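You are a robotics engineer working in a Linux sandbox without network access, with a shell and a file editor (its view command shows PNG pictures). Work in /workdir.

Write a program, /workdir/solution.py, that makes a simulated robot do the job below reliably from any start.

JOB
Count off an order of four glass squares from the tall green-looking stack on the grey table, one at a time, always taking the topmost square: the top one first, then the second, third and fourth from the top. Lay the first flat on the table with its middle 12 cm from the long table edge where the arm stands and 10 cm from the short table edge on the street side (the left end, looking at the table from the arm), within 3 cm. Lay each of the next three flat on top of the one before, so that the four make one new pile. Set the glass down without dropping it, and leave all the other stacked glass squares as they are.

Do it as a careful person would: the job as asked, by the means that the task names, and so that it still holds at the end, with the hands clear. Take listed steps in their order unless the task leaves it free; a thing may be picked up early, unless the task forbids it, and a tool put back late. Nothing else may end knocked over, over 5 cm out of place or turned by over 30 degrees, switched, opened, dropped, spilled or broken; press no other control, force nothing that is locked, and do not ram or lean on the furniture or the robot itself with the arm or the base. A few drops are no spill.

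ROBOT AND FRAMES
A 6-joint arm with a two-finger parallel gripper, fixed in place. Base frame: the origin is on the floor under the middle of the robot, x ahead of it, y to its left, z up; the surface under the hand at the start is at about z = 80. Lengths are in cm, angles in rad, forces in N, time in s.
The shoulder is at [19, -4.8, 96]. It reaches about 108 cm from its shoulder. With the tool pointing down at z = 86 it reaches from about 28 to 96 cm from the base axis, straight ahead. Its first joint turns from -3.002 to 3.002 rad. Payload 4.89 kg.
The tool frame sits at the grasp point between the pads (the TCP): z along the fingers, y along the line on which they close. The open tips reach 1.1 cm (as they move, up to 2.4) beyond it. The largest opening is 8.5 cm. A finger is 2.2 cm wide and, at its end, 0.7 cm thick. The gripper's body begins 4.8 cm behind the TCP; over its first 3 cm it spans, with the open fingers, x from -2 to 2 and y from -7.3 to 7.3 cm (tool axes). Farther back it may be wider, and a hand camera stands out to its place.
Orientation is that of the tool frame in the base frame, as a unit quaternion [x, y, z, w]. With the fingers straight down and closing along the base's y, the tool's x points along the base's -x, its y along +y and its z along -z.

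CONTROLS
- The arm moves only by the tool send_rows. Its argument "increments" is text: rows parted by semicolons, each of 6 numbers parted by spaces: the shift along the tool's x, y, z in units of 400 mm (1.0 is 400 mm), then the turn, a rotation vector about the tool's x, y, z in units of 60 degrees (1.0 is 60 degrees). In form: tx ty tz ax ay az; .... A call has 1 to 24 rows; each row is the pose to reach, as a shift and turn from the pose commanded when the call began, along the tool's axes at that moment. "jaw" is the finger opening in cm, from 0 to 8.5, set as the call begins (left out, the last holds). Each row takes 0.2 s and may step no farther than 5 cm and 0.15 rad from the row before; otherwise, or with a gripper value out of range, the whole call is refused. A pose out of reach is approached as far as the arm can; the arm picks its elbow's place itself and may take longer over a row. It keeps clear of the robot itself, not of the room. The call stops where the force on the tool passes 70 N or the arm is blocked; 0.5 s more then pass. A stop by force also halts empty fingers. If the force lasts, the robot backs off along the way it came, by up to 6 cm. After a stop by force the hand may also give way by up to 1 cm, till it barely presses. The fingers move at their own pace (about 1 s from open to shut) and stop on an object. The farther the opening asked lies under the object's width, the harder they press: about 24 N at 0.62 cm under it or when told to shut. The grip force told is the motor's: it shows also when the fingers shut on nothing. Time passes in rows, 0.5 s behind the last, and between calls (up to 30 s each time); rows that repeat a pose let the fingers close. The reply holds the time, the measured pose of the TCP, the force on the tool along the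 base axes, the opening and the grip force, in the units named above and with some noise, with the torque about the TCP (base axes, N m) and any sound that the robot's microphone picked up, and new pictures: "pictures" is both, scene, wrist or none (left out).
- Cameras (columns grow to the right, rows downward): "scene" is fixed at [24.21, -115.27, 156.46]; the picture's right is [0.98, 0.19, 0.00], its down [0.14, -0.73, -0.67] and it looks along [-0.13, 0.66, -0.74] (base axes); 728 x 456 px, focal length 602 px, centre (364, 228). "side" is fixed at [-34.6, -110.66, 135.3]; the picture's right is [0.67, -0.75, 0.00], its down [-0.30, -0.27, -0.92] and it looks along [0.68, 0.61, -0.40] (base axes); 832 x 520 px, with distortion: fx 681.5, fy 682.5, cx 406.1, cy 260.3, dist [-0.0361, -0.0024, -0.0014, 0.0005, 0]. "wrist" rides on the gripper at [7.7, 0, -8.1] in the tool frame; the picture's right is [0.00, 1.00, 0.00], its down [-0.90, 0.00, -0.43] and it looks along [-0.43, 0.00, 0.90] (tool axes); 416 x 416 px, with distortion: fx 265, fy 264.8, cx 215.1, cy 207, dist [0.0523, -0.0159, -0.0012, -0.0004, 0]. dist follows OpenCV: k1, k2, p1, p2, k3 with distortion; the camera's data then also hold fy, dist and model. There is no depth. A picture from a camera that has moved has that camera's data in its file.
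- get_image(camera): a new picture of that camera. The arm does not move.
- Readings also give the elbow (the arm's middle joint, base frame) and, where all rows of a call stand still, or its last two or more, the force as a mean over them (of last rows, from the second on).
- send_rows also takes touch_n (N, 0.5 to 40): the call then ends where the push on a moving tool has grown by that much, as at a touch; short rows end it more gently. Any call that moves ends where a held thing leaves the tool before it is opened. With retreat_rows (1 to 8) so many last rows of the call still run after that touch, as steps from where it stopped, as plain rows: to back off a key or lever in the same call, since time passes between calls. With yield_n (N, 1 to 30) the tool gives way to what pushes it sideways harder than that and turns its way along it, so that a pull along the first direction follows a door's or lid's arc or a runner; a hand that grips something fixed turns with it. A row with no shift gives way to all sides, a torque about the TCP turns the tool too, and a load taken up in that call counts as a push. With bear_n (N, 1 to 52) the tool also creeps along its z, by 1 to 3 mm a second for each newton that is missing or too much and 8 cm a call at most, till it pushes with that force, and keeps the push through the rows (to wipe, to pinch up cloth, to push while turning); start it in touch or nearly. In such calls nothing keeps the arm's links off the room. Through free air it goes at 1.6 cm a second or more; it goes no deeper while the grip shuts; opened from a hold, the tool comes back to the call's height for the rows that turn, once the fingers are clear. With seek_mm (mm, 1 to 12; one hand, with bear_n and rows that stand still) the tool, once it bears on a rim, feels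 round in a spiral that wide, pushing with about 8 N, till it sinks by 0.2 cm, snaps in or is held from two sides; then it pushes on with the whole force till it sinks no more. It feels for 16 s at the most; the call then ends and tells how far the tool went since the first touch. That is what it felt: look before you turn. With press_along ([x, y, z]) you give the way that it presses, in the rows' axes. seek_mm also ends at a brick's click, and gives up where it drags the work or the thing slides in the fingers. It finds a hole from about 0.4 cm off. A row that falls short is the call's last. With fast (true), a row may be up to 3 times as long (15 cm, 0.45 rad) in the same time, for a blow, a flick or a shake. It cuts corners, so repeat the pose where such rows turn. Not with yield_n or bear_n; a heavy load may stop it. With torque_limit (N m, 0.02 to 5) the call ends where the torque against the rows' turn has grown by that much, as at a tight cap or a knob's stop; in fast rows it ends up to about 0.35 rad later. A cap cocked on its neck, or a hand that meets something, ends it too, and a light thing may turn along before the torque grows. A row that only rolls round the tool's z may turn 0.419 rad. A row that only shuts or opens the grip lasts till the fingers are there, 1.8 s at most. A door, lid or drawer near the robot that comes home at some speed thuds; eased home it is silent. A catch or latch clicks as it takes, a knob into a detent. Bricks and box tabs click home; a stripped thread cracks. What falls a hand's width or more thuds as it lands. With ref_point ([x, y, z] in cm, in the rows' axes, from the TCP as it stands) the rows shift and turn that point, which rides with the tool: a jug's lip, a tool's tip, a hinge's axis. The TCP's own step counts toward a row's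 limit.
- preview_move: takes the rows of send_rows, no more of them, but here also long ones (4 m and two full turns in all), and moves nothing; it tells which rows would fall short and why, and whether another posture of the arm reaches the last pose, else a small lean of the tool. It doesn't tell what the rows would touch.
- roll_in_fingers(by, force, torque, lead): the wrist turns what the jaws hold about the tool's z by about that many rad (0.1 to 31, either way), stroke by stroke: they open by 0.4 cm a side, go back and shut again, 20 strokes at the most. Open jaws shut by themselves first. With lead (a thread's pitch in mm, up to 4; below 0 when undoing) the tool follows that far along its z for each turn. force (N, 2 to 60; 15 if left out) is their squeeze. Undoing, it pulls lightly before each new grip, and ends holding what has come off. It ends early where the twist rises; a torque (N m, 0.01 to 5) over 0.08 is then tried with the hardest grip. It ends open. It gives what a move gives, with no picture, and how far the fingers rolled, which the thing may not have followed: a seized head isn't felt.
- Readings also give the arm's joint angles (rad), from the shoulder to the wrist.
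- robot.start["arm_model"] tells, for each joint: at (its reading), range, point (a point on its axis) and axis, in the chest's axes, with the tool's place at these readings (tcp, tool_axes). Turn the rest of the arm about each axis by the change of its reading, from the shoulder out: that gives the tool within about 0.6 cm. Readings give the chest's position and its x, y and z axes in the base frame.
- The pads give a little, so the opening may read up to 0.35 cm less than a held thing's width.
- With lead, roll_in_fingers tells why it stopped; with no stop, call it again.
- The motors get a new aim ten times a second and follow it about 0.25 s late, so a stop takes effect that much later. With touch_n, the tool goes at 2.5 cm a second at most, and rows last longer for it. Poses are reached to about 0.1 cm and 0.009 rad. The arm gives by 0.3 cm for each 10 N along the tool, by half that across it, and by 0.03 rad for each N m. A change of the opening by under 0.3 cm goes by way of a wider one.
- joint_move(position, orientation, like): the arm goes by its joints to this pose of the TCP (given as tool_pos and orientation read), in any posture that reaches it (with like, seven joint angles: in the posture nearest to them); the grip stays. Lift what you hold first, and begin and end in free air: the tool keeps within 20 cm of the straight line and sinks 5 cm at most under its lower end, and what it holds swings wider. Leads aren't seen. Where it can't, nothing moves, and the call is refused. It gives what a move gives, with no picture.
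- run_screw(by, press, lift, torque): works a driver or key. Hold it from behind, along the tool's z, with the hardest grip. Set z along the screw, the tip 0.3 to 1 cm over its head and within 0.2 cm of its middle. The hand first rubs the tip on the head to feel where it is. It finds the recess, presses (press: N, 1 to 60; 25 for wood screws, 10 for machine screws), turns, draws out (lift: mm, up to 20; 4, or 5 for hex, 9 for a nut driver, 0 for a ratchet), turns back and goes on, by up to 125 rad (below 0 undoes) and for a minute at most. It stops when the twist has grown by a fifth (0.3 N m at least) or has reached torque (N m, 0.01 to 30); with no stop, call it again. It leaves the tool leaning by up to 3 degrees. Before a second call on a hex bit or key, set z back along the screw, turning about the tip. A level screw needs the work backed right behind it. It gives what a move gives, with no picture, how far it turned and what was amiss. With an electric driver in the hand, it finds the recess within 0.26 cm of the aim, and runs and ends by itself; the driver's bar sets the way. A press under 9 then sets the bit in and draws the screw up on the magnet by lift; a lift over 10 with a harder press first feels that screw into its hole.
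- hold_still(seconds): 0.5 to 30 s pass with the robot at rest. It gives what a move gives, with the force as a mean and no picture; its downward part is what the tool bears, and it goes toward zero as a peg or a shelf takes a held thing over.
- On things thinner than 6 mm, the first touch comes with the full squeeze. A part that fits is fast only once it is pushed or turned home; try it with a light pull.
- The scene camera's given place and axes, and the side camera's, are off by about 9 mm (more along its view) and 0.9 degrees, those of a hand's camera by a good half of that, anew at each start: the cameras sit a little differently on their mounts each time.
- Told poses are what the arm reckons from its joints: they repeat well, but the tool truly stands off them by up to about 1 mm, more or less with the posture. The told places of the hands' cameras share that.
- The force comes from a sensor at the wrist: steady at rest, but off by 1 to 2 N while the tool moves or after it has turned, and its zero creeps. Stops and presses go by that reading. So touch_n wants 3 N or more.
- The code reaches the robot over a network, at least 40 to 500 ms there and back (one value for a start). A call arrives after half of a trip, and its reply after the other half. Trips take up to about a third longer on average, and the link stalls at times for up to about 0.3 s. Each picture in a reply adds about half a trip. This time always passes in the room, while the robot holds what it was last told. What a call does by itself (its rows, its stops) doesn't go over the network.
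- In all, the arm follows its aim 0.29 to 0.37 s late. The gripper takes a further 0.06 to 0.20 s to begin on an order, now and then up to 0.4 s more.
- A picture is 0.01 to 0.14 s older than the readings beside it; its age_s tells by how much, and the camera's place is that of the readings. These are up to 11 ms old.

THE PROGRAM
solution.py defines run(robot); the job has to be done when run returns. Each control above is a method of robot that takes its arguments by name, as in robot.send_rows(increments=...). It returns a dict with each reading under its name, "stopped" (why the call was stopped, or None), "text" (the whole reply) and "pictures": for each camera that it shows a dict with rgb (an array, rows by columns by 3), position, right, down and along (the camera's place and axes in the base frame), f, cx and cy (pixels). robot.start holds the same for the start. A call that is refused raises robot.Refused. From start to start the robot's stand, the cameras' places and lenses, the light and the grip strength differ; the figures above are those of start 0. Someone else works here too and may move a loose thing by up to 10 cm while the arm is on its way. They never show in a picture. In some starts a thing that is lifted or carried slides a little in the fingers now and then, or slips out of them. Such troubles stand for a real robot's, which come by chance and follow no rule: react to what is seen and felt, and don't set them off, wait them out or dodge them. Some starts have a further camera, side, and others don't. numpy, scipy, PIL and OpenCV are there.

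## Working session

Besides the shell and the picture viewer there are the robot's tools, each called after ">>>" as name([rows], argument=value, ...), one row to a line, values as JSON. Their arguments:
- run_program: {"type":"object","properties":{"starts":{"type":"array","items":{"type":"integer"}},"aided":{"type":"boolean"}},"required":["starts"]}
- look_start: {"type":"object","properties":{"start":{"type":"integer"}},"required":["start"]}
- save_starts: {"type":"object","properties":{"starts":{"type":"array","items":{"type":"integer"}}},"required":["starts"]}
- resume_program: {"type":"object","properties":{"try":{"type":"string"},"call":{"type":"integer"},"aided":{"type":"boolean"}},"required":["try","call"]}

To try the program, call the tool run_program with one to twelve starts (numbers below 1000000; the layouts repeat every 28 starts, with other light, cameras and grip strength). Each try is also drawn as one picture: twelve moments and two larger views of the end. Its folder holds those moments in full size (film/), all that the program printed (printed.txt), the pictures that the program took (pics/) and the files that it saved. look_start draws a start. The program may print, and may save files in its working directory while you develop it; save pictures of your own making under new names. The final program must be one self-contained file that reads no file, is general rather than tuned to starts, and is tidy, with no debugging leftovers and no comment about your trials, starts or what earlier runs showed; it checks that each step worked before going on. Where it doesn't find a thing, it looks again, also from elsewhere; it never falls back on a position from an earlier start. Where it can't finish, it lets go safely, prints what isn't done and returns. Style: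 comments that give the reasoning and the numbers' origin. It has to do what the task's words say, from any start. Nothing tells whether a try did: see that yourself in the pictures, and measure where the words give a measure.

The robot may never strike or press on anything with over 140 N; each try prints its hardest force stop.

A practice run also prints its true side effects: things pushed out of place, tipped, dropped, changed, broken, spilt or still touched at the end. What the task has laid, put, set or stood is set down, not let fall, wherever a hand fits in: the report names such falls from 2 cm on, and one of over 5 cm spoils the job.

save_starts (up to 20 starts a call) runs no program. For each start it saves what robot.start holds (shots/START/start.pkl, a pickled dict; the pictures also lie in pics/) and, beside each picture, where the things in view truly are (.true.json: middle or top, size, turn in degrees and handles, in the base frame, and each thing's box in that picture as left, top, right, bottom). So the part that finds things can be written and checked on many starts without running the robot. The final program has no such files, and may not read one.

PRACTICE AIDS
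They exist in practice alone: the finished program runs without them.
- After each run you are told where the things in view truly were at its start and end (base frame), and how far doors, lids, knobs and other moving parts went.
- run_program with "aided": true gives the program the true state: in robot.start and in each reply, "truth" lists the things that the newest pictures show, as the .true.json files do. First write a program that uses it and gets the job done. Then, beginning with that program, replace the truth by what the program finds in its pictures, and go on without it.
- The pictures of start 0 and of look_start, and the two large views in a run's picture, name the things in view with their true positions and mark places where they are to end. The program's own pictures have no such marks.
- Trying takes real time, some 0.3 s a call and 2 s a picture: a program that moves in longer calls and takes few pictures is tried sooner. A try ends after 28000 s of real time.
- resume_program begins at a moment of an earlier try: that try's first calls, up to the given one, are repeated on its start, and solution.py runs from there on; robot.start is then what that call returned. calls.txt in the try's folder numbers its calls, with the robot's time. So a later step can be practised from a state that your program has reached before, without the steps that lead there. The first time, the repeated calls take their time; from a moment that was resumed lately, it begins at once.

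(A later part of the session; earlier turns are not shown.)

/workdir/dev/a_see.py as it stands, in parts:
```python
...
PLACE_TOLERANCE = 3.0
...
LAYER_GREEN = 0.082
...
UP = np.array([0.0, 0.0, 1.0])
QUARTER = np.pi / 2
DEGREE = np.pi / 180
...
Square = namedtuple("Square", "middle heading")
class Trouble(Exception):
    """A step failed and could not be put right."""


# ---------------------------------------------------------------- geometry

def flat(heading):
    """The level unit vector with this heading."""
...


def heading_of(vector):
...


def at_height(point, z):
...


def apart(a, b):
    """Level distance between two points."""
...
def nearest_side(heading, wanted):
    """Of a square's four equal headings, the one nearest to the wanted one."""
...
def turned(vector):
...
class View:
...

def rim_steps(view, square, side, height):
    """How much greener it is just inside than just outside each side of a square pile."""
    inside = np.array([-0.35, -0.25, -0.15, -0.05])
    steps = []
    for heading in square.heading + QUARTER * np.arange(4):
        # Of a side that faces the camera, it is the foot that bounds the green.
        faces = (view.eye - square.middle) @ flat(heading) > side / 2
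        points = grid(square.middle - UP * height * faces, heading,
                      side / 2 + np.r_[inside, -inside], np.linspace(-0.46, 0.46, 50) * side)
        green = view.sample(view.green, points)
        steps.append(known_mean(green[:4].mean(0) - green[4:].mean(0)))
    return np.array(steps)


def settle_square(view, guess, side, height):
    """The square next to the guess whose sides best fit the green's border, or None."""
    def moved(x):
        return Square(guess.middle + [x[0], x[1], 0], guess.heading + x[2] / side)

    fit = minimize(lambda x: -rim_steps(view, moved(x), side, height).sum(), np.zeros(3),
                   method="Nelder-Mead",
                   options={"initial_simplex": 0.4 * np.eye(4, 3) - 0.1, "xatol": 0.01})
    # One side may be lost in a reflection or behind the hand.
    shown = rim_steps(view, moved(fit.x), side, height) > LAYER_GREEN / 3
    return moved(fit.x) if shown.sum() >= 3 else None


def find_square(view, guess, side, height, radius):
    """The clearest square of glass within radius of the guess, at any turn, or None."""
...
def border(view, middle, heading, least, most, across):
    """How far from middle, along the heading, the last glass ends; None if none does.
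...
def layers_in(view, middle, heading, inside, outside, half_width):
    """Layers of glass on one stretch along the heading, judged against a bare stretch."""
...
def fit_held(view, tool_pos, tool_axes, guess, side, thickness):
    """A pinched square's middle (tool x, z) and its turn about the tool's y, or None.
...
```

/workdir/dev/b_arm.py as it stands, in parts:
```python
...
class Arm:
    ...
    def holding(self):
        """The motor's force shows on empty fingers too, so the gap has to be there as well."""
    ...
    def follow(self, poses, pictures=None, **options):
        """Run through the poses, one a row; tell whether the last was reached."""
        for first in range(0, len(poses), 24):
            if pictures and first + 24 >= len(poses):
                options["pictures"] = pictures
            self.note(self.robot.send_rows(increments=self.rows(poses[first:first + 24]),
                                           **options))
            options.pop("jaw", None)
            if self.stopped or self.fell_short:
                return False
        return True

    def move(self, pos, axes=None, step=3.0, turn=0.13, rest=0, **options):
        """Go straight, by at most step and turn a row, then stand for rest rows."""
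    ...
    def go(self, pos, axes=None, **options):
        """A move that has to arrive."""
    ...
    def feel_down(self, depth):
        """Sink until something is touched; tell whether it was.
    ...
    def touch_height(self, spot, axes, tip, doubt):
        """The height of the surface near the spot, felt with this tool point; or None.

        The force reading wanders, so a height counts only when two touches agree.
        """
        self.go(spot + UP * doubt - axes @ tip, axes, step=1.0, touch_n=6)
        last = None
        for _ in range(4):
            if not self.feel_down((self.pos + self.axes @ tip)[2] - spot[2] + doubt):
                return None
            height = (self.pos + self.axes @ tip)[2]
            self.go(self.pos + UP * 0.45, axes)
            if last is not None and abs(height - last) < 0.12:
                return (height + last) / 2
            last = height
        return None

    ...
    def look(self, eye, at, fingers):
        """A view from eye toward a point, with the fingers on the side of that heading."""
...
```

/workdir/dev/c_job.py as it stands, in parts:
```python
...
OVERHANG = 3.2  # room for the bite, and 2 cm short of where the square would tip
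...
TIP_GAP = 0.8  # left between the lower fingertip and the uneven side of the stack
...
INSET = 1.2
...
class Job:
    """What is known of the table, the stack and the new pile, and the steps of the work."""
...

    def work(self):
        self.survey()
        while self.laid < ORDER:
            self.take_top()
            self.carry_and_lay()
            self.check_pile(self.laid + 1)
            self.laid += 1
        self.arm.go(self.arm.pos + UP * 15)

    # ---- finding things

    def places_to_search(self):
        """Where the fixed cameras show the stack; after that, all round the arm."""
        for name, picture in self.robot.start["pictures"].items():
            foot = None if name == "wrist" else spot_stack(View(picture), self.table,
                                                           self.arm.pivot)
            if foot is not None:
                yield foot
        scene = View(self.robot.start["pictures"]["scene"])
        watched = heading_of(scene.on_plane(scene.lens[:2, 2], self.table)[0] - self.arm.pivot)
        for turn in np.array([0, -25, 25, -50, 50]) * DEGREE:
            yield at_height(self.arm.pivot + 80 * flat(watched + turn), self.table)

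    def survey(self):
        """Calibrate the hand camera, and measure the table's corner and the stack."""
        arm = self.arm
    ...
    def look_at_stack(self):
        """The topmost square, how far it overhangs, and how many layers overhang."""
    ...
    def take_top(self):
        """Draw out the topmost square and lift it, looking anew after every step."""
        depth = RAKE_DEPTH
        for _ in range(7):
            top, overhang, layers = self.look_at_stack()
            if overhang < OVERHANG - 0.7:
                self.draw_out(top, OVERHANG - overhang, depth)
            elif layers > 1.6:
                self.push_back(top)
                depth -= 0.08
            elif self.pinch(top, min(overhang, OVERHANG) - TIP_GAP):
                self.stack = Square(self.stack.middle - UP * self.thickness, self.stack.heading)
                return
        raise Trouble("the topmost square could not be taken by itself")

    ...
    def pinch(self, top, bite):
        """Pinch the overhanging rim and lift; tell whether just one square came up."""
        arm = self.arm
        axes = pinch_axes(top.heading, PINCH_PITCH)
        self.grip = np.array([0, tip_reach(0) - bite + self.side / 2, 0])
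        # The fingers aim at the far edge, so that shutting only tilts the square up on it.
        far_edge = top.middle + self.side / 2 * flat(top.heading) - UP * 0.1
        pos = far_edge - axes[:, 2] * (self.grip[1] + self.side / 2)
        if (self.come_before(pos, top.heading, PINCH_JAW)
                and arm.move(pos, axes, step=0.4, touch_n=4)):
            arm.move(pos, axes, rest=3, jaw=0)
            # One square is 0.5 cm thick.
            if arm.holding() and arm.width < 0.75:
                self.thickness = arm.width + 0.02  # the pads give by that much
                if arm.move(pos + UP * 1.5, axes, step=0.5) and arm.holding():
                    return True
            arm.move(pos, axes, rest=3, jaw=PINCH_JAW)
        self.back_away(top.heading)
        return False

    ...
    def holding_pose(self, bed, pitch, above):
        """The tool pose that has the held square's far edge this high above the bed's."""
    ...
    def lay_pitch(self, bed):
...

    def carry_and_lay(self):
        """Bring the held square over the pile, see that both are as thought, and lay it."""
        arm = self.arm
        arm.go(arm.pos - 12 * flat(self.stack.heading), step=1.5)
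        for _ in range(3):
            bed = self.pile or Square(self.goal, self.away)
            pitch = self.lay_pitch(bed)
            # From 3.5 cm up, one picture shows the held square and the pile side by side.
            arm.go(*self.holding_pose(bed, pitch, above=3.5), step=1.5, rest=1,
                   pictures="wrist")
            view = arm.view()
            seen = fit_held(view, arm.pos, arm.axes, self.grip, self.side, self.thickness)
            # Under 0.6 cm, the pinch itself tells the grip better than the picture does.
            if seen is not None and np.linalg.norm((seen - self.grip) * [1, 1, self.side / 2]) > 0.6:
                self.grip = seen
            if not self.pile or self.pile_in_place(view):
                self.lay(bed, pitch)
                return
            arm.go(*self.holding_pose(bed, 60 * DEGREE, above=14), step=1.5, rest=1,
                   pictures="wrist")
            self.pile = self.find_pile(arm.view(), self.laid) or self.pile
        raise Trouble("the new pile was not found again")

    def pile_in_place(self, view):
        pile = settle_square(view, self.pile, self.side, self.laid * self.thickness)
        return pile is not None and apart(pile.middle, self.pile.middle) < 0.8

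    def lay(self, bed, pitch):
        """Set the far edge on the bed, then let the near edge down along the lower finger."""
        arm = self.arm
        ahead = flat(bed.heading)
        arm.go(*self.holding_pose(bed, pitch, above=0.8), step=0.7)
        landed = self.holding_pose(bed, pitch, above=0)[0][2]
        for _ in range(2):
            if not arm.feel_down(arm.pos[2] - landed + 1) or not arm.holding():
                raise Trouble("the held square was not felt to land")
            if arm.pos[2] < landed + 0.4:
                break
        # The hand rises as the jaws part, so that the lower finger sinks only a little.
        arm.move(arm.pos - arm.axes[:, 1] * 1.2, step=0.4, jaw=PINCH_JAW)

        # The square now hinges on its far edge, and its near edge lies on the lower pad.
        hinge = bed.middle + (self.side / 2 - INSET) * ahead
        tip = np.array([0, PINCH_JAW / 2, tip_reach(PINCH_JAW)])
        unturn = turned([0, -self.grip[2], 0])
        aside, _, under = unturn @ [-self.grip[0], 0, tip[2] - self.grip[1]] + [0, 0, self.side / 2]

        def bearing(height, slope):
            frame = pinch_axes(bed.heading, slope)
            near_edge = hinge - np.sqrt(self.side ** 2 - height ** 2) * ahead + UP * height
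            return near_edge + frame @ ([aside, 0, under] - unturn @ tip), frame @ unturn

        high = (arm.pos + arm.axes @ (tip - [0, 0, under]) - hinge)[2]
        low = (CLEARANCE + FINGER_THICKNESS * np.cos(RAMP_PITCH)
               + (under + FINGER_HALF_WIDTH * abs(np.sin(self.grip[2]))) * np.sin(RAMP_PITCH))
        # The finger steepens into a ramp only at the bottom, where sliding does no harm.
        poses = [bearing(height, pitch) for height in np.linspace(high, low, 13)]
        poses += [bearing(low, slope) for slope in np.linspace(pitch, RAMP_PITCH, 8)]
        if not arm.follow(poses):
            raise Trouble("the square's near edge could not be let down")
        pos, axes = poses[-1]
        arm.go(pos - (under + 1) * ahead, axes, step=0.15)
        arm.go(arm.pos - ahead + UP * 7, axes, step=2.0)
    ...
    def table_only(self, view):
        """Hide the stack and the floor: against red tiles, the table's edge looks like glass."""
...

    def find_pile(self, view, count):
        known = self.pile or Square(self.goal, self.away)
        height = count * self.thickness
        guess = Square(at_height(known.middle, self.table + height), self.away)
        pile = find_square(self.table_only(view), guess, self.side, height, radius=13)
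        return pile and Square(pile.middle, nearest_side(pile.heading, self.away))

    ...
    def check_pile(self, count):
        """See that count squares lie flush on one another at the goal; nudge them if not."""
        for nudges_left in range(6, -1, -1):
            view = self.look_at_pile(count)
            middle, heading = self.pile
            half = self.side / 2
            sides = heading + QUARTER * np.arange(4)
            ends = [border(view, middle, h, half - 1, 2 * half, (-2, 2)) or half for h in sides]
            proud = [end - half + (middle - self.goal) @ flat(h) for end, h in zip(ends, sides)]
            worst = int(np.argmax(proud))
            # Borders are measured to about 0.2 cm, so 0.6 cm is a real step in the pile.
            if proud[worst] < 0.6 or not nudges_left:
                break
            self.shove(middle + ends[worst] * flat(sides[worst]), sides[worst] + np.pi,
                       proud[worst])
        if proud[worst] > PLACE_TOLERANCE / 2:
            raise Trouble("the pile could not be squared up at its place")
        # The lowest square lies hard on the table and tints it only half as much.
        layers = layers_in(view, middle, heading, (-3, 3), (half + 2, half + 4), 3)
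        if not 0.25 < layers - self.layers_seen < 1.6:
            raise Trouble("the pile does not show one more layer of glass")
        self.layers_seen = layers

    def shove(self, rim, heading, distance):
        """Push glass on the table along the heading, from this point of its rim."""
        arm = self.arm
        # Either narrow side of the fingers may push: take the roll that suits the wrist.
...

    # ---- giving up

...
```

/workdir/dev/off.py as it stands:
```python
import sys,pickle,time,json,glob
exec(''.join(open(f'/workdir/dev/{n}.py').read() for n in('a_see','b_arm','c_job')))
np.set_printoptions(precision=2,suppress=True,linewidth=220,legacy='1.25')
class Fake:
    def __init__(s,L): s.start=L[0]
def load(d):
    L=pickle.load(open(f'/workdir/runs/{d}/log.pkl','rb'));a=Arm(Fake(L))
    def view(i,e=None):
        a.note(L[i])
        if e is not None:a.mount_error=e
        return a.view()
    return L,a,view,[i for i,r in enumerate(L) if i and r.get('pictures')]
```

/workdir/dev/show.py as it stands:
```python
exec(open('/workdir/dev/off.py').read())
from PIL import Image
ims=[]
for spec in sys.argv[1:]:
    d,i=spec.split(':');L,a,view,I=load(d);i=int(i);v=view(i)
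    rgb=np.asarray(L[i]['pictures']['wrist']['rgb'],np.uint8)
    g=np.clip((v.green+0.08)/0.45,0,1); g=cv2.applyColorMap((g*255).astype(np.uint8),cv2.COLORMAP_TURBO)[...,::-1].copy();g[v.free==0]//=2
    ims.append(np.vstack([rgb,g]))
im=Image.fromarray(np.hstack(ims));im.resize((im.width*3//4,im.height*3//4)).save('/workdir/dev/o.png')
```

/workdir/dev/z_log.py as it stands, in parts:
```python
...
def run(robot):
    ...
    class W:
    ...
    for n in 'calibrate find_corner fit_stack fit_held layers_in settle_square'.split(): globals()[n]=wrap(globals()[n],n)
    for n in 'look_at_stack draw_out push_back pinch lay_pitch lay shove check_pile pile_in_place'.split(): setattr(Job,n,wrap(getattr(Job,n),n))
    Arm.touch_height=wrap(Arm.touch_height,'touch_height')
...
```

```bash
cd /workdir && python - <<'E'
def rep(a,b,n=1):
    global s
    assert s.count(a)==n,(a,s.count(a))
    s=s.replace(a,b)
p='dev/a_see.py';s=open(p).read()
rep('''def rim_steps(view, square, side, height):
    """How much greener it is just inside than just outside each side of a square pile."""
    inside = np.array([-0.35, -0.25, -0.15, -0.05])
''','''def rim_steps(view, square, side, height, band):
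    """How much greener a band just inside each side of a pile is than one just outside."""
    inside = -band * np.array([1, 3, 5, 7]) / 8
''')
rep('''    fit = minimize(lambda x: -rim_steps(view, moved(x), side, height).sum(), np.zeros(3),
                   method="Nelder-Mead",
''','''    fit = minimize(lambda x: -rim_steps(view, moved(x), side, height, band=0.4).sum(),
                   np.zeros(3), method="Nelder-Mead",
''')
rep('''    # One side may be lost in a reflection or behind the hand.
    shown = rim_steps(view, moved(fit.x), side, height) > LAYER_GREEN / 3
''','''    # The proof takes bands wider than the lens's blur. A lone square on the table then
    # makes a step of half a layer. One side may be lost in a reflection or behind the hand.
    shown = rim_steps(view, moved(fit.x), side, height, band=1.0) > LAYER_GREEN / 4
''')
rep('''    """A step failed and could not be put right."""
''','''    """A step failed and could not be put right."""


class Slipped(Trouble):
    """The held square has left the fingers."""
''')
open(p,'w').write(s)

p='dev/b_arm.py';s=open(p).read()
rep('''        for first in range(0, len(poses), 24):
''','''        carrying = self.holding() and "jaw" not in options
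        for first in range(0, len(poses), 24):
''')
rep('''            options.pop("jaw", None)
''','''            options.pop("jaw", None)
            if carrying and not self.holding():
                raise Slipped("the square slipped out of the fingers")
''')
rep('''        self.go(spot + UP * doubt - axes @ tip, axes, step=1.0, touch_n=6)
        last = None
        for _ in range(4):
            if not self.feel_down((self.pos + self.axes @ tip)[2] - spot[2] + doubt):
''','''        self.move(spot + UP * doubt - axes @ tip, axes, step=1.0, touch_n=6)
        if self.stopped:
            self.go(self.pos + UP, axes)
        last = None
        for _ in range(4):
            if not self.feel_down((self.pos + self.axes @ tip)[2] - spot[2] + doubt):
''')
open(p,'w').write(s)

p='dev/c_job.py';s=open(p).read()
a=s.index("    def work(self):");b=s.index("    # ---- finding things")
s=s[:a]+'''    def work(self):
        self.survey()
        while self.laid < ORDER:
            self.bring_one()
            self.stack = Square(self.stack.middle - UP * self.thickness, self.stack.heading)
            self.check_pile(self.laid + 1)
            self.laid += 1
        self.arm.go(self.arm.pos + UP * 15)

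    def bring_one(self):
        """Move the topmost square to the pile; take it again if it slips back on the stack."""
        for _ in range(3):
            try:
                self.take_top()
                self.carry_and_lay()
                return
            except Slipped:
                print(f"Square {self.laid + 1} slipped out of the fingers.")
                self.clear_hand()
            _, overhang, _ = self.look_at_stack()
            if overhang < OVERHANG / 2:
                return  # it came down elsewhere, and the check of the pile looks for it
        raise Trouble("the square kept slipping out of the fingers")

'''+s[b:]
rep('''            elif self.pinch(top, min(overhang, OVERHANG) - TIP_GAP):
                self.stack = Square(self.stack.middle - UP * self.thickness, self.stack.heading)
''','''            elif self.pinch(top, min(overhang, OVERHANG) - TIP_GAP):
''')
rep('''                if arm.move(pos + UP * 1.5, axes, step=0.5) and arm.holding():
                    return True
''','''                arm.go(pos + UP * 1.5, axes, step=0.5)
                return True
''')
a=s.index("    def carry_and_lay(");b=s.index("        # The hand rises as the jaws part")
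s=s[:a]+'''    def carry_and_lay(self):
        """Bring the held square over the pile, see that both are as thought, and lay it."""
        arm = self.arm
        arm.go(arm.pos - (self.side + 1) * flat(self.stack.heading), step=1.5)
        for _ in range(5):
            bed = self.pile or Square(self.goal, self.away)
            pitch = self.lay_pitch(bed)
            # From 3.5 cm up, one picture shows the held square and the pile side by side.
            view = self.hover(bed, pitch, above=3.5)
            if self.has_slid(view):
                view = self.hover(bed, pitch, above=3.5)
            if self.pile and not self.pile_in_place(view):
                view = self.hover(bed, 60 * DEGREE, above=14)
                self.pile = self.find_pile(view, self.pile.middle, self.laid) or self.pile
            elif self.land(bed, pitch):
                self.let_down(bed, pitch)
                return
        raise Trouble("the held square found no sure bed on the pile")

    def hover(self, bed, pitch, above):
        """Hold the square still over the bed, and return the view from there."""
        self.arm.go(*self.holding_pose(bed, pitch, above), step=1.5, rest=1, pictures="wrist")
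        return self.arm.view()

    def has_slid(self, view):
        """Tell whether the square has shifted in the fingers, and if so, note its new grip."""
        seen = fit_held(view, self.arm.pos, self.arm.axes, self.grip, self.side, self.thickness)
        # Under 0.5 cm, the pinch itself tells the grip better than the picture does.
        if seen is None or np.linalg.norm((seen - self.grip) * [1, 1, self.side / 2]) < 0.5:
            return False
        self.grip = seen
        return True

    def pile_in_place(self, view):
        pile = settle_square(view, self.pile, self.side, self.laid * self.thickness)
        return pile is not None and apart(pile.middle, self.pile.middle) < INSET / 2

    def land(self, bed, pitch):
        """Lower the square till its far edge touches; tell whether it did at the height due."""
        arm = self.arm
        arm.go(*self.holding_pose(bed, pitch, above=1), step=0.7)
        due = arm.pos[2] - 1
        return arm.feel_down(2) and abs(arm.pos[2] - due) < 0.9 * self.thickness

    def let_down(self, bed, pitch):
        """Open the jaws and let the landed square's near edge down along the lower finger."""
        arm = self.arm
        ahead = flat(bed.heading)
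'''+s[b:]
rep('''        unturn = turned([0, -self.grip[2], 0])
        aside, _, under = unturn @ [-self.grip[0], 0, tip[2] - self.grip[1]] + [0, 0, self.side / 2]
''','''        x, z, turn = self.grip
        unturn = turned([0, -turn, 0])
        # Where the fingertip is from the middle of that edge: along it, and under the glass.
        aside, _, under = unturn @ [-x, 0, tip[2] - z] + [0, 0, self.side / 2]
''')
rep("abs(np.sin(self.grip[2]))","abs(np.sin(turn))")
a=s.index("    def find_pile(");b=s.index("    def shove(")
s=s[:a]+'''    def find_pile(self, view, near, count):
        """The pile of count squares, sought farther round a point than it may have been moved."""
        height = count * self.thickness
        guess = Square(at_height(near, self.table + height), self.away)
        pile = find_square(self.table_only(view), guess, self.side, height, radius=13)
        return pile and Square(pile.middle, nearest_side(pile.heading, self.away))

    def look_at_pile(self, count):
        """A view from straight above the pile, whose place is noted anew."""
        ahead, left = flat(self.away), flat(self.away + QUARTER)
        over, height = at_height(self.pile.middle if self.pile else self.goal, self.table), 24
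        for elsewhere in (0, 10 * ahead, -10 * left, 10 * (ahead - left), 0, 0):
            view = self.arm.look(over + UP * height, over + 3 * left, heading_of(left))
            pile = self.find_pile(view, over, count)
            if pile is None:
                over, height = self.goal + elsewhere, 38
            elif apart(pile.middle, over) > 3:
                over = at_height(pile.middle, self.table)
            else:
                self.pile = pile
                return view
        raise Trouble("the laid glass was not seen")

    def check_pile(self, count):
        """See that count squares lie flush on one another at the goal; nudge them if not."""
        half = self.side / 2
        for nudges_left in range(6, -1, -1):
            view = self.look_at_pile(count)
            middle, heading = self.pile
            # A square adds 0.7 to 1.2 layers of tint; the lowest, hard on the table, 0.45.
            layers = layers_in(view, middle, heading, (-3, 3), (half + 1, half + 3), 3)
            sides = heading + QUARTER * np.arange(4)
            ends = [border(view, middle, h, half - 1, 2 * half, (-2, 2)) or half for h in sides]
            proud = [end - half + (middle - self.goal) @ flat(h) for end, h in zip(ends, sides)]
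            worst = int(np.argmax(proud))
            # Borders are measured to about 0.2 cm, so 0.6 cm is a real step in the pile.
            if proud[worst] < 0.6 or not nudges_left:
                break
            self.shove(middle + ends[worst] * flat(sides[worst]), sides[worst] + np.pi,
                       proud[worst])
        if proud[worst] > PLACE_TOLERANCE / 2:
            raise Trouble("the pile could not be squared up at its place")
        self.layers_seen = layers

'''+s[b:]
rep('''            # A square adds 0.7 to 1.2 layers of tint; the lowest, hard on the table, 0.45.
            layers = layers_in(view, middle, heading, (-3, 3), (half + 1, half + 3), 3)
            sides = heading + QUARTER * np.arange(4)
''','''            sides = heading + QUARTER * np.arange(4)
            # A square adds 0.7 to 1.2 layers of tint; the lowest, hard on the table, 0.45.
            layers = max(layers_in(view, middle, h, (-3, 3), (half + 1, half + 3), 3)
                         for h in sides)
            if not 0.3 < layers - self.layers_seen < 1.6:
                raise Trouble("the pile does not show one more layer of glass")
''')
a=s.index("    # ---- giving up")
s=s[:a]+'''    # ---- getting clear

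    def clear_hand(self):
        """Slanting fingers may be under glass, so they back out before they rise."""
        arm = self.arm
        arm.move(arm.pos - 4 * at_height(arm.axes[:, 2], 0), step=0.5, touch_n=6)
        arm.move(arm.pos + UP * 12, touch_n=6)

    def let_go(self):
        """Lay a square that is still held on the bare table, and take the hand clear."""
        arm = self.arm
        if arm.holding():
            beside = self.pile.middle if self.pile else self.goal
            spot = beside + 2 * self.side * flat(self.away - 65 * DEGREE)
            bed = Square(at_height(spot, self.table), self.away)
            arm.go(at_height(arm.pos, max(arm.pos[2], self.table + 15)), step=1.5)
            pitch = self.lay_pitch(bed)
            self.hover(bed, pitch, above=5)
            self.land(bed, pitch)
            self.let_down(bed, pitch)
        self.clear_hand()


def run(robot):
    job = Job(robot)
    try:
        job.work()
    except Exception as trouble:  # whatever went wrong, no glass may stay in the hand
        print(f"Not done: only {job.laid} of {ORDER} squares are laid and checked; {trouble}.")
        try:
            job.let_go()
        except (Trouble, robot.Refused) as further:
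            print(f"The hand could not be cleared either; {further}.")
    else:
        print(f"{ORDER} squares lie in one pile, "
              f"{apart(job.pile.middle, job.goal):.1f} cm from the place asked.")
'''
open(p,'w').write(s)
p='dev/z_log.py';s=open(p).read()
rep("lay_pitch lay shove","lay_pitch land let_down has_slid find_pile shove")
open(p,'w').write(s)
E
# fault-injection wrapper (dev only): the scenario is chosen by the start's scene-camera place
python - <<'E'
import pickle
S={30:'skew',31:'moved',32:'deep',33:'giveup',34:'slip1',35:'blind',36:'moved2',37:'slip2'}
K={round(pickle.load(open(f'/workdir/shots/{s}/start.pkl','rb'))['pictures']['scene']['position'][0],2):n for s,n in S.items()}
open('/workdir/dev/y_fault.py','w').write('''

_K=%r
_run0=run
def run(robot):
    global ORDER,spot_stack
    sc=_K[round(robot.start['pictures']['scene']['position'][0],2)];print('SCENARIO',sc);ORDER=2;n=[0]
    P,C,D,LD,H=Job.pinch,Job.check_pile,Job.draw_out,Job.land,Job.hover
    if sc=='skew':
        def pinch(s,top,bite):
            g=1 if s.laid else -1;h=top.heading+g*.2;rim=top.middle-(s.side/2+.35)*flat(top.heading)+1.2*flat(top.heading+QUARTER)
            return P(s,Square(rim+s.side/2*flat(h),h),bite)
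        Job.pinch=pinch
    if sc in('moved','moved2'):
        if sc=='moved2': ORDER=3
        def check(s,c):
            if c!=ORDER-1: return C(s,c)
            g=s.goal;d=np.array([-7,-6,0] if sc=='moved' else [2.5,-9,0]);s.goal=g+d;C(s,c);s.goal=g;s.pile=Square(s.pile.middle-d,s.pile.heading)
        Job.check_pile=check
    if sc=='deep':
        ORDER=1
        def draw(s,top,dist,depth):
            n[0]+=1;return D(s,top,dist,.78 if n[0]==1 else depth)
        Job.draw_out=draw
    if sc=='giveup':
        def land(s,b,p):
            n[0]+=1
            if n[0]==2: raise Trouble('test')
            return LD(s,b,p)
        Job.land=land
    if sc in('slip1','slip2'):
        def land(s,b,p):
            n[0]+=1
            if n[0]==int(sc[-1]):
                a=s.arm;a.go(*s.holding_pose(Square(b.middle+[-2,2.5,0],b.heading+.25),42*DEGREE,.3));a.move(a.pos,rest=3,jaw=1.5);a.move(a.pos-3*a.axes[:,2]);a.move(a.pos,rest=3,jaw=0);raise Slipped('test')
            return LD(s,b,p)
        Job.land=land
    if sc=='blind':
        ORDER=1;S=spot_stack
        def spot_stack(v,t,b): return S(v,t,b) if v.grey.shape[0]==v.grey.shape[1] else None
        def pinch(s,top,bite):
            n[0]+=1;r=P(s,top,bite)
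            if n[0]==1:
                a=s.arm;a.go(a.pos-1.5*UP);a.move(a.pos,rest=3,jaw=3);a.move(a.pos-3*a.axes[:,2]);a.move(a.pos,rest=3,jaw=0);raise Slipped('test')
            return r
        Job.pinch=pinch
    _run0(robot)
'''%K)
E
cat dev/a_see.py dev/b_arm.py dev/c_job.py dev/y_fault.py dev/z_log.py > solution.py && python -c "import ast;ast.parse(open('solution.py').read())"
```

```text
(no output)
```

>>> run_program(starts=[30,31,32,33,34,35,36,37], aided=true)

```text
start 30: the program ran to its end; ended at 226 s after 90 calls; force stops 0; side effects: none; picture: runs/014_start30/film.png
truly, at the start (base frame, cm): top square of the stack middle [31.5, -82.5, 97.3], turned -179.0 degrees; cutting table street corner top [31.0, -56.0, 80.0], turned 180.0 degrees; stacked glass square middle [31.5, -82.7, 96.8], turned -180.0 degrees; stacked glass square middle [31.6, -82.4, 96.3], turned -180.0 degrees; stacked glass square middle [31.6, -82.4, 95.8], turned 180.0 degrees
truly, at the end (base frame, cm): top square of the stack middle [33.5, -52.0, 80.2], turned 179.0 degrees; cutting table street corner top [31.0, -56.0, 80.0], turned 180.0 degrees; stacked glass square middle [33.4, -52.0, 80.7], turned 178.0 degrees; stacked glass square middle [31.5, -82.2, 96.4], turned -180.0 degrees; stacked glass square middle [31.5, -82.3, 95.9], turned 180.0 degrees; stacked glass square middle [31.3, -82.2, 95.4], turned -179.0 degrees; stacked glass square middle [31.4, -82.3, 94.9], turned -179.0 degrees; stacked glass square middle [31.4, -82.3, 94.4], turned -178.0 degrees; stacked glass square middle [31.4, -82.1, 93.9], turned -179.0 degrees; stacked glass square middle [31.4, -82.2, 93.4], turned -179.0 degrees; tenth square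 from the top of the stack middle [31.4, -82.2, 92.9], turned -179.0 degrees; stacked glass square middle [31.3, -82.0, 92.4], turned -179.0 degrees; stacked glass square middle [31.4, -82.0, 91.9], turned -178.0 degrees; stacked glass square middle [31.5, -82.1, 91.4], turned 180.0 degrees; stacked glass square middle [31.4, -82.1, 90.9], turned -180.0 degrees; stacked glass square middle [31.5, -81.9, 90.4], turned -179.0 degrees
SCENARIO skew
2 squares lie in one pile, 0.1 cm from the place asked.

start 31: the program ran to its end; ended at 300 s after 115 calls; force stops 0; side effects: none; picture: runs/014_start31/film.png
truly, at the start (base frame, cm): top square of the stack middle [26.5, -77.5, 97.3], turned -179.0 degrees; cutting table street corner top [26.0, -51.0, 80.0], turned 180.0 degrees; stacked glass square middle [26.5, -77.7, 96.8], turned -180.0 degrees; stacked glass square middle [26.6, -77.4, 96.3], turned -180.0 degrees; stacked glass square middle [26.6, -77.4, 95.8], turned 180.0 degrees
truly, at the end (base frame, cm): top square of the stack middle [28.7, -47.3, 80.2], turned 179.0 degrees; cutting table street corner top [26.0, -51.0, 80.0], turned 180.0 degrees; stacked glass square middle [28.7, -46.8, 80.7], turned 179.0 degrees; stacked glass square middle [26.6, -77.2, 96.4], turned -180.0 degrees; stacked glass square middle [26.5, -77.3, 95.9], turned 180.0 degrees; stacked glass square middle [26.3, -77.2, 95.4], turned -179.0 degrees; stacked glass square middle [26.4, -77.2, 94.9], turned -179.0 degrees; stacked glass square middle [26.4, -77.3, 94.4], turned -178.0 degrees; stacked glass square middle [26.4, -77.0, 93.9], turned -179.0 degrees; stacked glass square middle [26.4, -77.1, 93.4], turned -179.0 degrees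; tenth square from the top of the stack middle [26.4, -77.2, 92.9], turned -179.0 degrees; stacked glass square middle [26.4, -77.0, 92.4], turned -179.0 degrees; stacked glass square middle [26.5, -77.0, 91.9], turned -178.0 degrees; stacked glass square middle [26.5, -77.1, 91.4], turned 180.0 degrees; stacked glass square middle [26.4, -77.1, 90.9], turned -180.0 degrees; stacked glass square middle [26.5, -76.9, 90.4], turned -179.0 degrees
SCENARIO moved
2 squares lie in one pile, 0.5 cm from the place asked.

start 32: the program ran to its end; ended at 168 s after 70 calls; force stops 0; side effects: none; picture: runs/014_start32/film.png
truly, at the start (base frame, cm): top square of the stack middle [26.6, -82.5, 97.3], turned -179.0 degrees; cutting table street corner top [26.0, -56.0, 80.0], turned 180.0 degrees; stacked glass square middle [26.5, -82.7, 96.8], turned -180.0 degrees; stacked glass square middle [26.7, -82.4, 96.3], turned -180.0 degrees; stacked glass square middle [26.6, -82.4, 95.8], turned 180.0 degrees; stacked glass square middle [26.4, -82.4, 95.3], turned -179.0 degrees; stacked glass square middle [26.5, -82.4, 94.8], turned -179.0 degrees; stacked glass square middle [26.6, -82.4, 94.3], turned -179.0 degrees; stacked glass square middle [26.5, -82.2, 93.8], turned -179.0 degrees; stacked glass square middle [26.6, -82.3, 93.3], turned -179.0 degrees; tenth square from the top of the stack middle [26.6, -82.3, 92.8], turned -179.0 degrees; stacked glass square middle [26.5, -82.2, 92.3], turned -179.0 degrees; stacked glass square middle [26.6, -82.1, 91.9], turned -178.0 degrees; stacked glass square middle [26.6, -82.2, 91.4], turned 180.0 degrees; stacked glass square middle [26.5, -82.2, 90.9], turned -180.0 degrees
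truly, at the end (base frame, cm): top square of the stack middle [28.5, -52.0, 80.2], turned -178.0 degrees; cutting table street corner top [26.0, -56.0, 80.0], turned 180.0 degrees; stacked glass square middle [26.2, -81.7, 96.8], turned -180.0 degrees; stacked glass square middle [26.6, -82.4, 96.3], turned -179.0 degrees; stacked glass square middle [26.5, -82.4, 95.8], turned 180.0 degrees; stacked glass square middle [26.3, -82.3, 95.3], turned -178.0 degrees; stacked glass square middle [26.4, -82.4, 94.8], turned -179.0 degrees; stacked glass square middle [26.5, -82.4, 94.4], turned -178.0 degrees; stacked glass square middle [26.5, -82.1, 93.9], turned -179.0 degrees; stacked glass square middle [26.5, -82.3, 93.4], turned -179.0 degrees; tenth square from the top of the stack middle [26.5, -82.3, 92.9], turned -179.0 degrees; stacked glass square middle [26.4, -82.1, 92.4], turned -179.0 degrees; stacked glass square middle [26.5, -82.1, 91.9], turned -178.0 degrees; stacked glass square middle [26.5, -82.2, 91.4], turned 180.0 degrees; stacked glass square middle [26.4, -82.2, 90.9], turned -180.0 degrees; stacked glass square middle [26.6, -82.0, 90.4], turned -179.0 degrees
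SCENARIO deep
1 squares lie in one pile, 0.0 cm from the place asked.

start 33: the program ran to its end; ended at 193 s after 79 calls; force stops 0; side effects: stack is still touched; picture: runs/014_start33/film.png
truly, at the start (base frame, cm): top square of the stack middle [21.5, -82.5, 97.3], turned -179.0 degrees; cutting table street corner top [21.0, -56.0, 80.0], turned 180.0 degrees; stacked glass square middle [21.5, -82.7, 96.8], turned -180.0 degrees; stacked glass square middle [21.6, -82.4, 96.3], turned -180.0 degrees; stacked glass square middle [21.6, -82.4, 95.8], turned 180.0 degrees
truly, at the end (base frame, cm): top square of the stack middle [23.5, -52.4, 80.2], turned -179.0 degrees; cutting table street corner top [21.0, -56.0, 80.0], turned 180.0 degrees; stacked glass square middle [23.4, -52.4, 91.9], turned -179.0 degrees; stacked glass square middle [21.6, -82.2, 96.4], turned -180.0 degrees; stacked glass square middle [21.5, -82.3, 95.9], turned 180.0 degrees; stacked glass square middle [21.4, -82.0, 93.9], turned -179.0 degrees; stacked glass square middle [21.4, -82.0, 92.4], turned -179.0 degrees; stacked glass square middle [21.5, -82.0, 91.9], turned -178.0 degrees; stacked glass square middle [21.4, -82.2, 93.4], turned -179.0 degrees; stacked glass square middle [21.5, -81.9, 90.4], turned -179.0 degrees; stacked glass square middle [21.3, -82.2, 95.4], turned -179.0 degrees; stacked glass square middle [21.4, -82.3, 94.9], turned -179.0 degrees; stacked glass square middle [21.5, -82.1, 91.4], turned 180.0 degrees; stacked glass square middle [21.4, -81.9, 89.9], turned -179.0 degrees; stacked glass square middle [21.4, -82.3, 94.4], turned -179.0 degrees; tenth square from the top of the stack middle [21.4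, -82.2, 92.9], turned -179.0 degrees
SCENARIO giveup
Not done: only 1 of 2 squares are laid and checked; test.
The hand could not be cleared either; the pile's place is out of the arm's reach.

start 34: the program ran to its end; ended at 254 s after 99 calls; force stops 0; side effects: none; picture: runs/014_start34/film.png
truly, at the start (base frame, cm): top square of the stack middle [26.6, -87.5, 97.3], turned -179.0 degrees; cutting table street corner top [26.0, -61.0, 80.0], turned 180.0 degrees; stacked glass square middle [26.5, -87.7, 96.8], turned -180.0 degrees; stacked glass square middle [26.7, -87.4, 96.3], turned -180.0 degrees; stacked glass square middle [26.6, -87.4, 95.8], turned 180.0 degrees
truly, at the end (base frame, cm): top square of the stack middle [28.8, -57.3, 80.2], turned -166.0 degrees; cutting table street corner top [26.0, -61.0, 80.0], turned 180.0 degrees; stacked glass square middle [28.9, -57.2, 80.7], turned -166.0 degrees; stacked glass square middle [26.6, -87.2, 96.4], turned -180.0 degrees; stacked glass square middle [26.5, -87.3, 95.9], turned 180.0 degrees; stacked glass square middle [26.3, -87.2, 95.4], turned -178.0 degrees; stacked glass square middle [26.4, -87.2, 94.9], turned -179.0 degrees; stacked glass square middle [26.5, -87.3, 94.4], turned -178.0 degrees; stacked glass square middle [26.5, -87.0, 93.9], turned -179.0 degrees; stacked glass square middle [26.5, -87.1, 93.4], turned -179.0 degrees; tenth square from the top of the stack middle [26.5, -87.2, 92.9], turned -179.0 degrees; stacked glass square middle [26.4, -87.0, 92.4], turned -179.0 degrees; stacked glass square middle [26.5, -87.0, 91.9], turned -178.0 degrees; stacked glass square middle [26.5, -87.1, 91.4], turned 180.0 degrees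; stacked glass square middle [26.4, -87.1, 90.9], turned -180.0 degrees; stacked glass square middle [26.6, -86.9, 90.4], turned -179.0 degrees
SCENARIO slip1
Square 1 slipped out of the fingers.
2 squares lie in one pile, 0.1 cm from the place asked.

start 35: the program ran to its end; ended at 172 s after 66 calls; force stops 0; side effects: none; picture: runs/014_start35/film.png
truly, at the start (base frame, cm): top square of the stack middle [31.6, -82.5, 97.3], turned -179.0 degrees; cutting table street corner top [31.0, -56.0, 80.0], turned 180.0 degrees; stacked glass square middle [31.5, -82.7, 96.8], turned -180.0 degrees; stacked glass square middle [31.7, -82.4, 96.3], turned -180.0 degrees; stacked glass square middle [31.6, -82.4, 95.8], turned 180.0 degrees
truly, at the end (base frame, cm): top square of the stack middle [33.6, -51.8, 80.2], turned 179.0 degrees; cutting table street corner top [31.0, -56.0, 80.0], turned 180.0 degrees; stacked glass square middle [31.4, -82.6, 96.8], turned -180.0 degrees; stacked glass square middle [31.6, -82.4, 96.3], turned -180.0 degrees; stacked glass square middle [31.5, -82.4, 95.8], turned 180.0 degrees; stacked glass square middle [31.3, -82.3, 95.3], turned -179.0 degrees; stacked glass square middle [31.4, -82.4, 94.9], turned -179.0 degrees; stacked glass square middle [31.5, -82.4, 94.4], turned -179.0 degrees; stacked glass square middle [31.5, -82.2, 93.9], turned -179.0 degrees; stacked glass square middle [31.5, -82.3, 93.4], turned -179.0 degrees; tenth square from the top of the stack middle [31.5, -82.3, 92.9], turned -179.0 degrees; stacked glass square middle [31.4, -82.1, 92.4], turned -179.0 degrees; stacked glass square middle [31.5, -82.1, 91.9], turned -178.0 degrees; stacked glass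 square middle [31.5, -82.2, 91.4], turned 180.0 degrees; stacked glass square middle [31.4, -82.2, 90.9], turned -180.0 degrees; stacked glass square middle [31.6, -82.0, 90.4], turned -179.0 degrees
SCENARIO blind
Square 1 slipped out of the fingers.
1 squares lie in one pile, 0.1 cm from the place asked.

start 36: the program ran to its end; ended at 368 s after 154 calls; force stops 0; side effects: none; picture: runs/014_start36/film.png
truly, at the start (base frame, cm): top square of the stack middle [26.6, -77.5, 97.3], turned -179.0 degrees; cutting table street corner top [26.0, -51.0, 80.0], turned 180.0 degrees; stacked glass square middle [26.5, -77.7, 96.8], turned -180.0 degrees; stacked glass square middle [26.7, -77.4, 96.3], turned -180.0 degrees; stacked glass square middle [26.6, -77.4, 95.8], turned 180.0 degrees; stacked glass square middle [26.4, -77.4, 95.3], turned -179.0 degrees
truly, at the end (base frame, cm): top square of the stack middle [28.6, -47.2, 80.2], turned 179.0 degrees; cutting table street corner top [26.0, -51.0, 80.0], turned 180.0 degrees; stacked glass square middle [28.6, -47.2, 80.7], turned 179.0 degrees; stacked glass square middle [27.2, -44.9, 81.2], turned 150.0 degrees; stacked glass square middle [26.5, -77.2, 95.9], turned 180.0 degrees; stacked glass square middle [26.4, -77.1, 95.4], turned -178.0 degrees; stacked glass square middle [26.4, -77.2, 94.9], turned -179.0 degrees; stacked glass square middle [26.5, -77.2, 94.4], turned -178.0 degrees; stacked glass square middle [26.5, -77.0, 93.9], turned -179.0 degrees; stacked glass square middle [26.5, -77.1, 93.4], turned -179.0 degrees; tenth square from the top of the stack middle [26.5, -77.1, 92.9], turned -179.0 degrees; stacked glass square middle [26.4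, -77.0, 92.4], turned -179.0 degrees; stacked glass square middle [26.5, -77.0, 91.9], turned -178.0 degrees; stacked glass square middle [26.5, -77.0, 91.4], turned 180.0 degrees; stacked glass square middle [26.4, -77.0, 90.9], turned -180.0 degrees; stacked glass square middle [26.6, -76.8, 90.4], turned -179.0 degrees
SCENARIO moved2
3 squares lie in one pile, 0.2 cm from the place asked.

start 37: the program ran to its end; ended at 233 s after 99 calls; force stops 0; side effects: none; picture: runs/014_start37/film.png
truly, at the start (base frame, cm): top square of the stack middle [26.6, -82.5, 97.3], turned -179.0 degrees; cutting table street corner top [26.0, -56.0, 80.0], turned 180.0 degrees; stacked glass square middle [26.5, -82.7, 96.8], turned -180.0 degrees; stacked glass square middle [26.7, -82.4, 96.3], turned -180.0 degrees; stacked glass square middle [26.6, -82.4, 95.8], turned 180.0 degrees
truly, at the end (base frame, cm): top square of the stack middle [29.4, -52.2, 80.2], turned -178.0 degrees; cutting table street corner top [26.0, -56.0, 80.0], turned 180.0 degrees; stacked glass square middle [28.5, -52.1, 80.7], turned -164.0 degrees; stacked glass square middle [26.6, -82.2, 96.4], turned -179.0 degrees; stacked glass square middle [26.5, -82.3, 95.9], turned 180.0 degrees; stacked glass square middle [26.3, -82.2, 95.4], turned -178.0 degrees; stacked glass square middle [26.4, -82.3, 94.9], turned -179.0 degrees; stacked glass square middle [26.4, -82.3, 94.4], turned -178.0 degrees; stacked glass square middle [26.4, -82.1, 93.9], turned -179.0 degrees; stacked glass square middle [26.4, -82.2, 93.4], turned -179.0 degrees; tenth square from the top of the stack middle [26.4, -82.2, 92.9], turned -179.0 degrees; stacked glass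 square middle [26.4, -82.1, 92.4], turned -179.0 degrees; stacked glass square middle [26.5, -82.0, 91.9], turned -178.0 degrees; stacked glass square middle [26.5, -82.1, 91.4], turned 180.0 degrees; stacked glass square middle [26.4, -82.1, 90.9], turned -180.0 degrees; stacked glass square middle [26.6, -81.9, 90.4], turned -179.0 degrees
SCENARIO slip2
Square 2 slipped out of the fingers.
2 squares lie in one pile, 0.2 cm from the place asked.
```

```bash
cd /workdir && awk '/^pinch/{n++} n>=3' runs/014_start36/trace.txt | grep -vE "^   #.*(\{\}|'jaw': 5.0\}|'touch_n': 4\}   )" | sed -e 's/(, /(/' | cut -c1-125 | grep -v "^layers_in" | head -60
```

```text
pinch (([ 26.64 -74.13  96.65], -1.57), 2.08) -> True
   #118 preview_move every row is in reach
lay_pitch (([ 28.47 -47.15  81.04], -1.58)) -> 0.49
   #119 287.1 [28.57, -41.63, 89.95] F [0.0, 0.4, -2.1] w 0.48 {'pictures': 'wrist'}   
fit_held ([ 28.57 -41.63  89.95], , [0.   5.65 0.  ], 10.85, 0.50) -> [-1.76  7.12 -0.22]
has_slid () -> True
   #120 288.4 [28.4, -40.33, 90.79] F [-0.2, -0.4, -1.3] w 0.48 {'pictures': 'wrist'}   
settle_square (([ 28.47 -47.15  81.04], -1.58), 10.85, 1.00) -> None
pile_in_place () -> False
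   #121 291.6 [28.32, -45.18, 106.22] F [-2.1, 0.0, -1.4] w 0.48 {'pictures': 'wrist'}   
settle_square (([ 30.9  -56.08  81.04], -1.56), 10.85, 1.00) -> ([ 30.96 -56.12  81.04], -1.58)
find_pile (, [ 28.47 -47.15  81.04], 2) -> ([ 30.96 -56.12  81.04], -1.58)
   #122 preview_move every row is in reach
lay_pitch (([ 30.96 -56.12  81.04], -1.58)) -> 0.49
   #123 294.9 [30.88, -49.15, 90.68] F [-0.6, -0.1, -1.0] w 0.48 {'pictures': 'wrist'}   
fit_held ([ 30.88 -49.15  90.68], , [-1.76  7.12 -0.22], 10.85, 0.50) -> [-2.39  7.46 -0.29]
has_slid () -> True
   #124 296.1 [30.84, -48.81, 91.04] F [-1.3, 0.2, -1.1] w 0.48 {'pictures': 'wrist'}   
settle_square (([ 30.96 -56.12  81.04], -1.58), 10.85, 1.00) -> ([ 30.92 -56.13  81.04], -1.57)
pile_in_place () -> True
   #126 303.1 [30.88, -48.81, 87.1] F [0.1, 0.4, -1.3] w 0.48 {'touch_n': 3}   
   #127 304.9 [30.84, -48.66, 86.84] F [-0.1, -0.9, -0.2] w 0.53 {'touch_n': 3} stopped in row 6: the force on the tool chang
land (([ 30.96 -56.12  81.04], -1.58), 0.49) -> False
   #128 preview_move every row is in reach
lay_pitch (([ 30.96 -56.12  81.04], -1.58)) -> 0.49
   #129 306.5 [30.86, -48.85, 91.0] F [0.0, -0.4, -1.2] w 0.48 {'pictures': 'wrist'}   
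fit_held ([ 30.86 -48.85  91.  ], , [-2.39  7.46 -0.29], 10.85, 0.50) -> [-1.32  6.32 -0.59]
has_slid () -> True
   #130 308.1 [33.46, -50.42, 90.13] F [-1.4, -0.9, -0.2] w 0.48 {'pictures': 'wrist'}   
settle_square (([ 30.96 -56.12  81.04], -1.58), 10.85, 1.00) -> ([ 30.93 -56.14  81.04], -1.58)
pile_in_place () -> True
   #132 313.4 [33.36, -50.36, 86.96] F [0.4, -0.3, -0.5] w 0.53 {'touch_n': 3} stopped in row 16: the force on the tool chang
land (([ 30.96 -56.12  81.04], -1.58), 0.49) -> True
   #133 314.9 [33.39, -50.96, 87.92] F [0.0, -0.1, -1.2] w 4.01 {'jaw': 4.0}   
let_down (([ 30.96 -56.12  81.04], -1.58), 0.49) -> None
   #137 327.4 [35.65, -56.07, 93.84] F [0.3, -0.1, -1.4] w 8.52 {'jaw': 8.5, 'pictures': 'wrist'}   
settle_square (([ 30.91 -56.07  81.54], -1.56), 10.85, 1.50) -> ([ 30.98 -56.12  81.54], -1.58)
find_pile (, [ 30.96 -56.12  80.04], 3) -> ([ 30.98 -56.12  81.54], -1.58)
   #141 343.1 [30.98, -54.48, 82.38] F [-1.1, -2.5, 0.8] w 4.99 {'touch_n': 15}   
   #142 344.2 [30.99, -53.73, 82.19] F [0.3, -1.7, 1.1] w 5.04 {'touch_n': 15}   
shove ([ 30.94 -61.43  81.54], 1.56, 8.83) -> None
   #145 350.0 [35.68, -56.09, 93.86] F [1.6, -1.2, -2.3] w 8.52 {'jaw': 8.5, 'pictures': 'wrist'}   
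settle_square (([ 31.05 -47.47  81.54], -1.56), 10.85, 1.50) -> ([ 31.03 -47.53  81.54], -1.59)
find_pile (, [ 30.98 -56.12  80.04], 3) -> ([ 31.03 -47.53  81.54], -1.59)
   #146 351.9 [35.75, -47.5, 93.85] F [1.7, -1.2, -1.9] w 8.52 {'jaw': 8.5, 'pictures': 'wrist'}   
settle_square (([ 30.98 -47.07  81.54], -1.56), 10.85, 1.50) -> ([ 31.01 -47.16  81.54], -1.58)
find_pile (, [ 31.03 -47.53  80.04], 3) -> ([ 31.01 -47.16  81.54], -1.58)
   #150 362.6 [35.12, -47.23, 82.29] F [1.6, -0.5, 0.3] w 5.04 {'touch_n': 15}   
shove ([ 36.32 -47.19  81.54], 3.13, 2.38) -> None
   #153 366.5 [35.79, -47.13, 93.93] F [-0.9, -1.1, 0.9] w 8.52 {'jaw': 8.5, 'pictures': 'wrist'}   
settle_square (([ 28.56 -47.12  81.54], -1.56), 10.85, 1.50) -> ([ 28.71 -47.16  81.54], -1.58)
find_pile (, [ 31.01 -47.16  80.04], 3) -> ([ 28.71 -47.16  81.54], -1.58)
check_pile (3) -> None
```

```bash
cd /workdir && python dev/show.py 014_start36:119 014_start36:123 014_start36:121 014_start36:153
```

```text
(no output)
```

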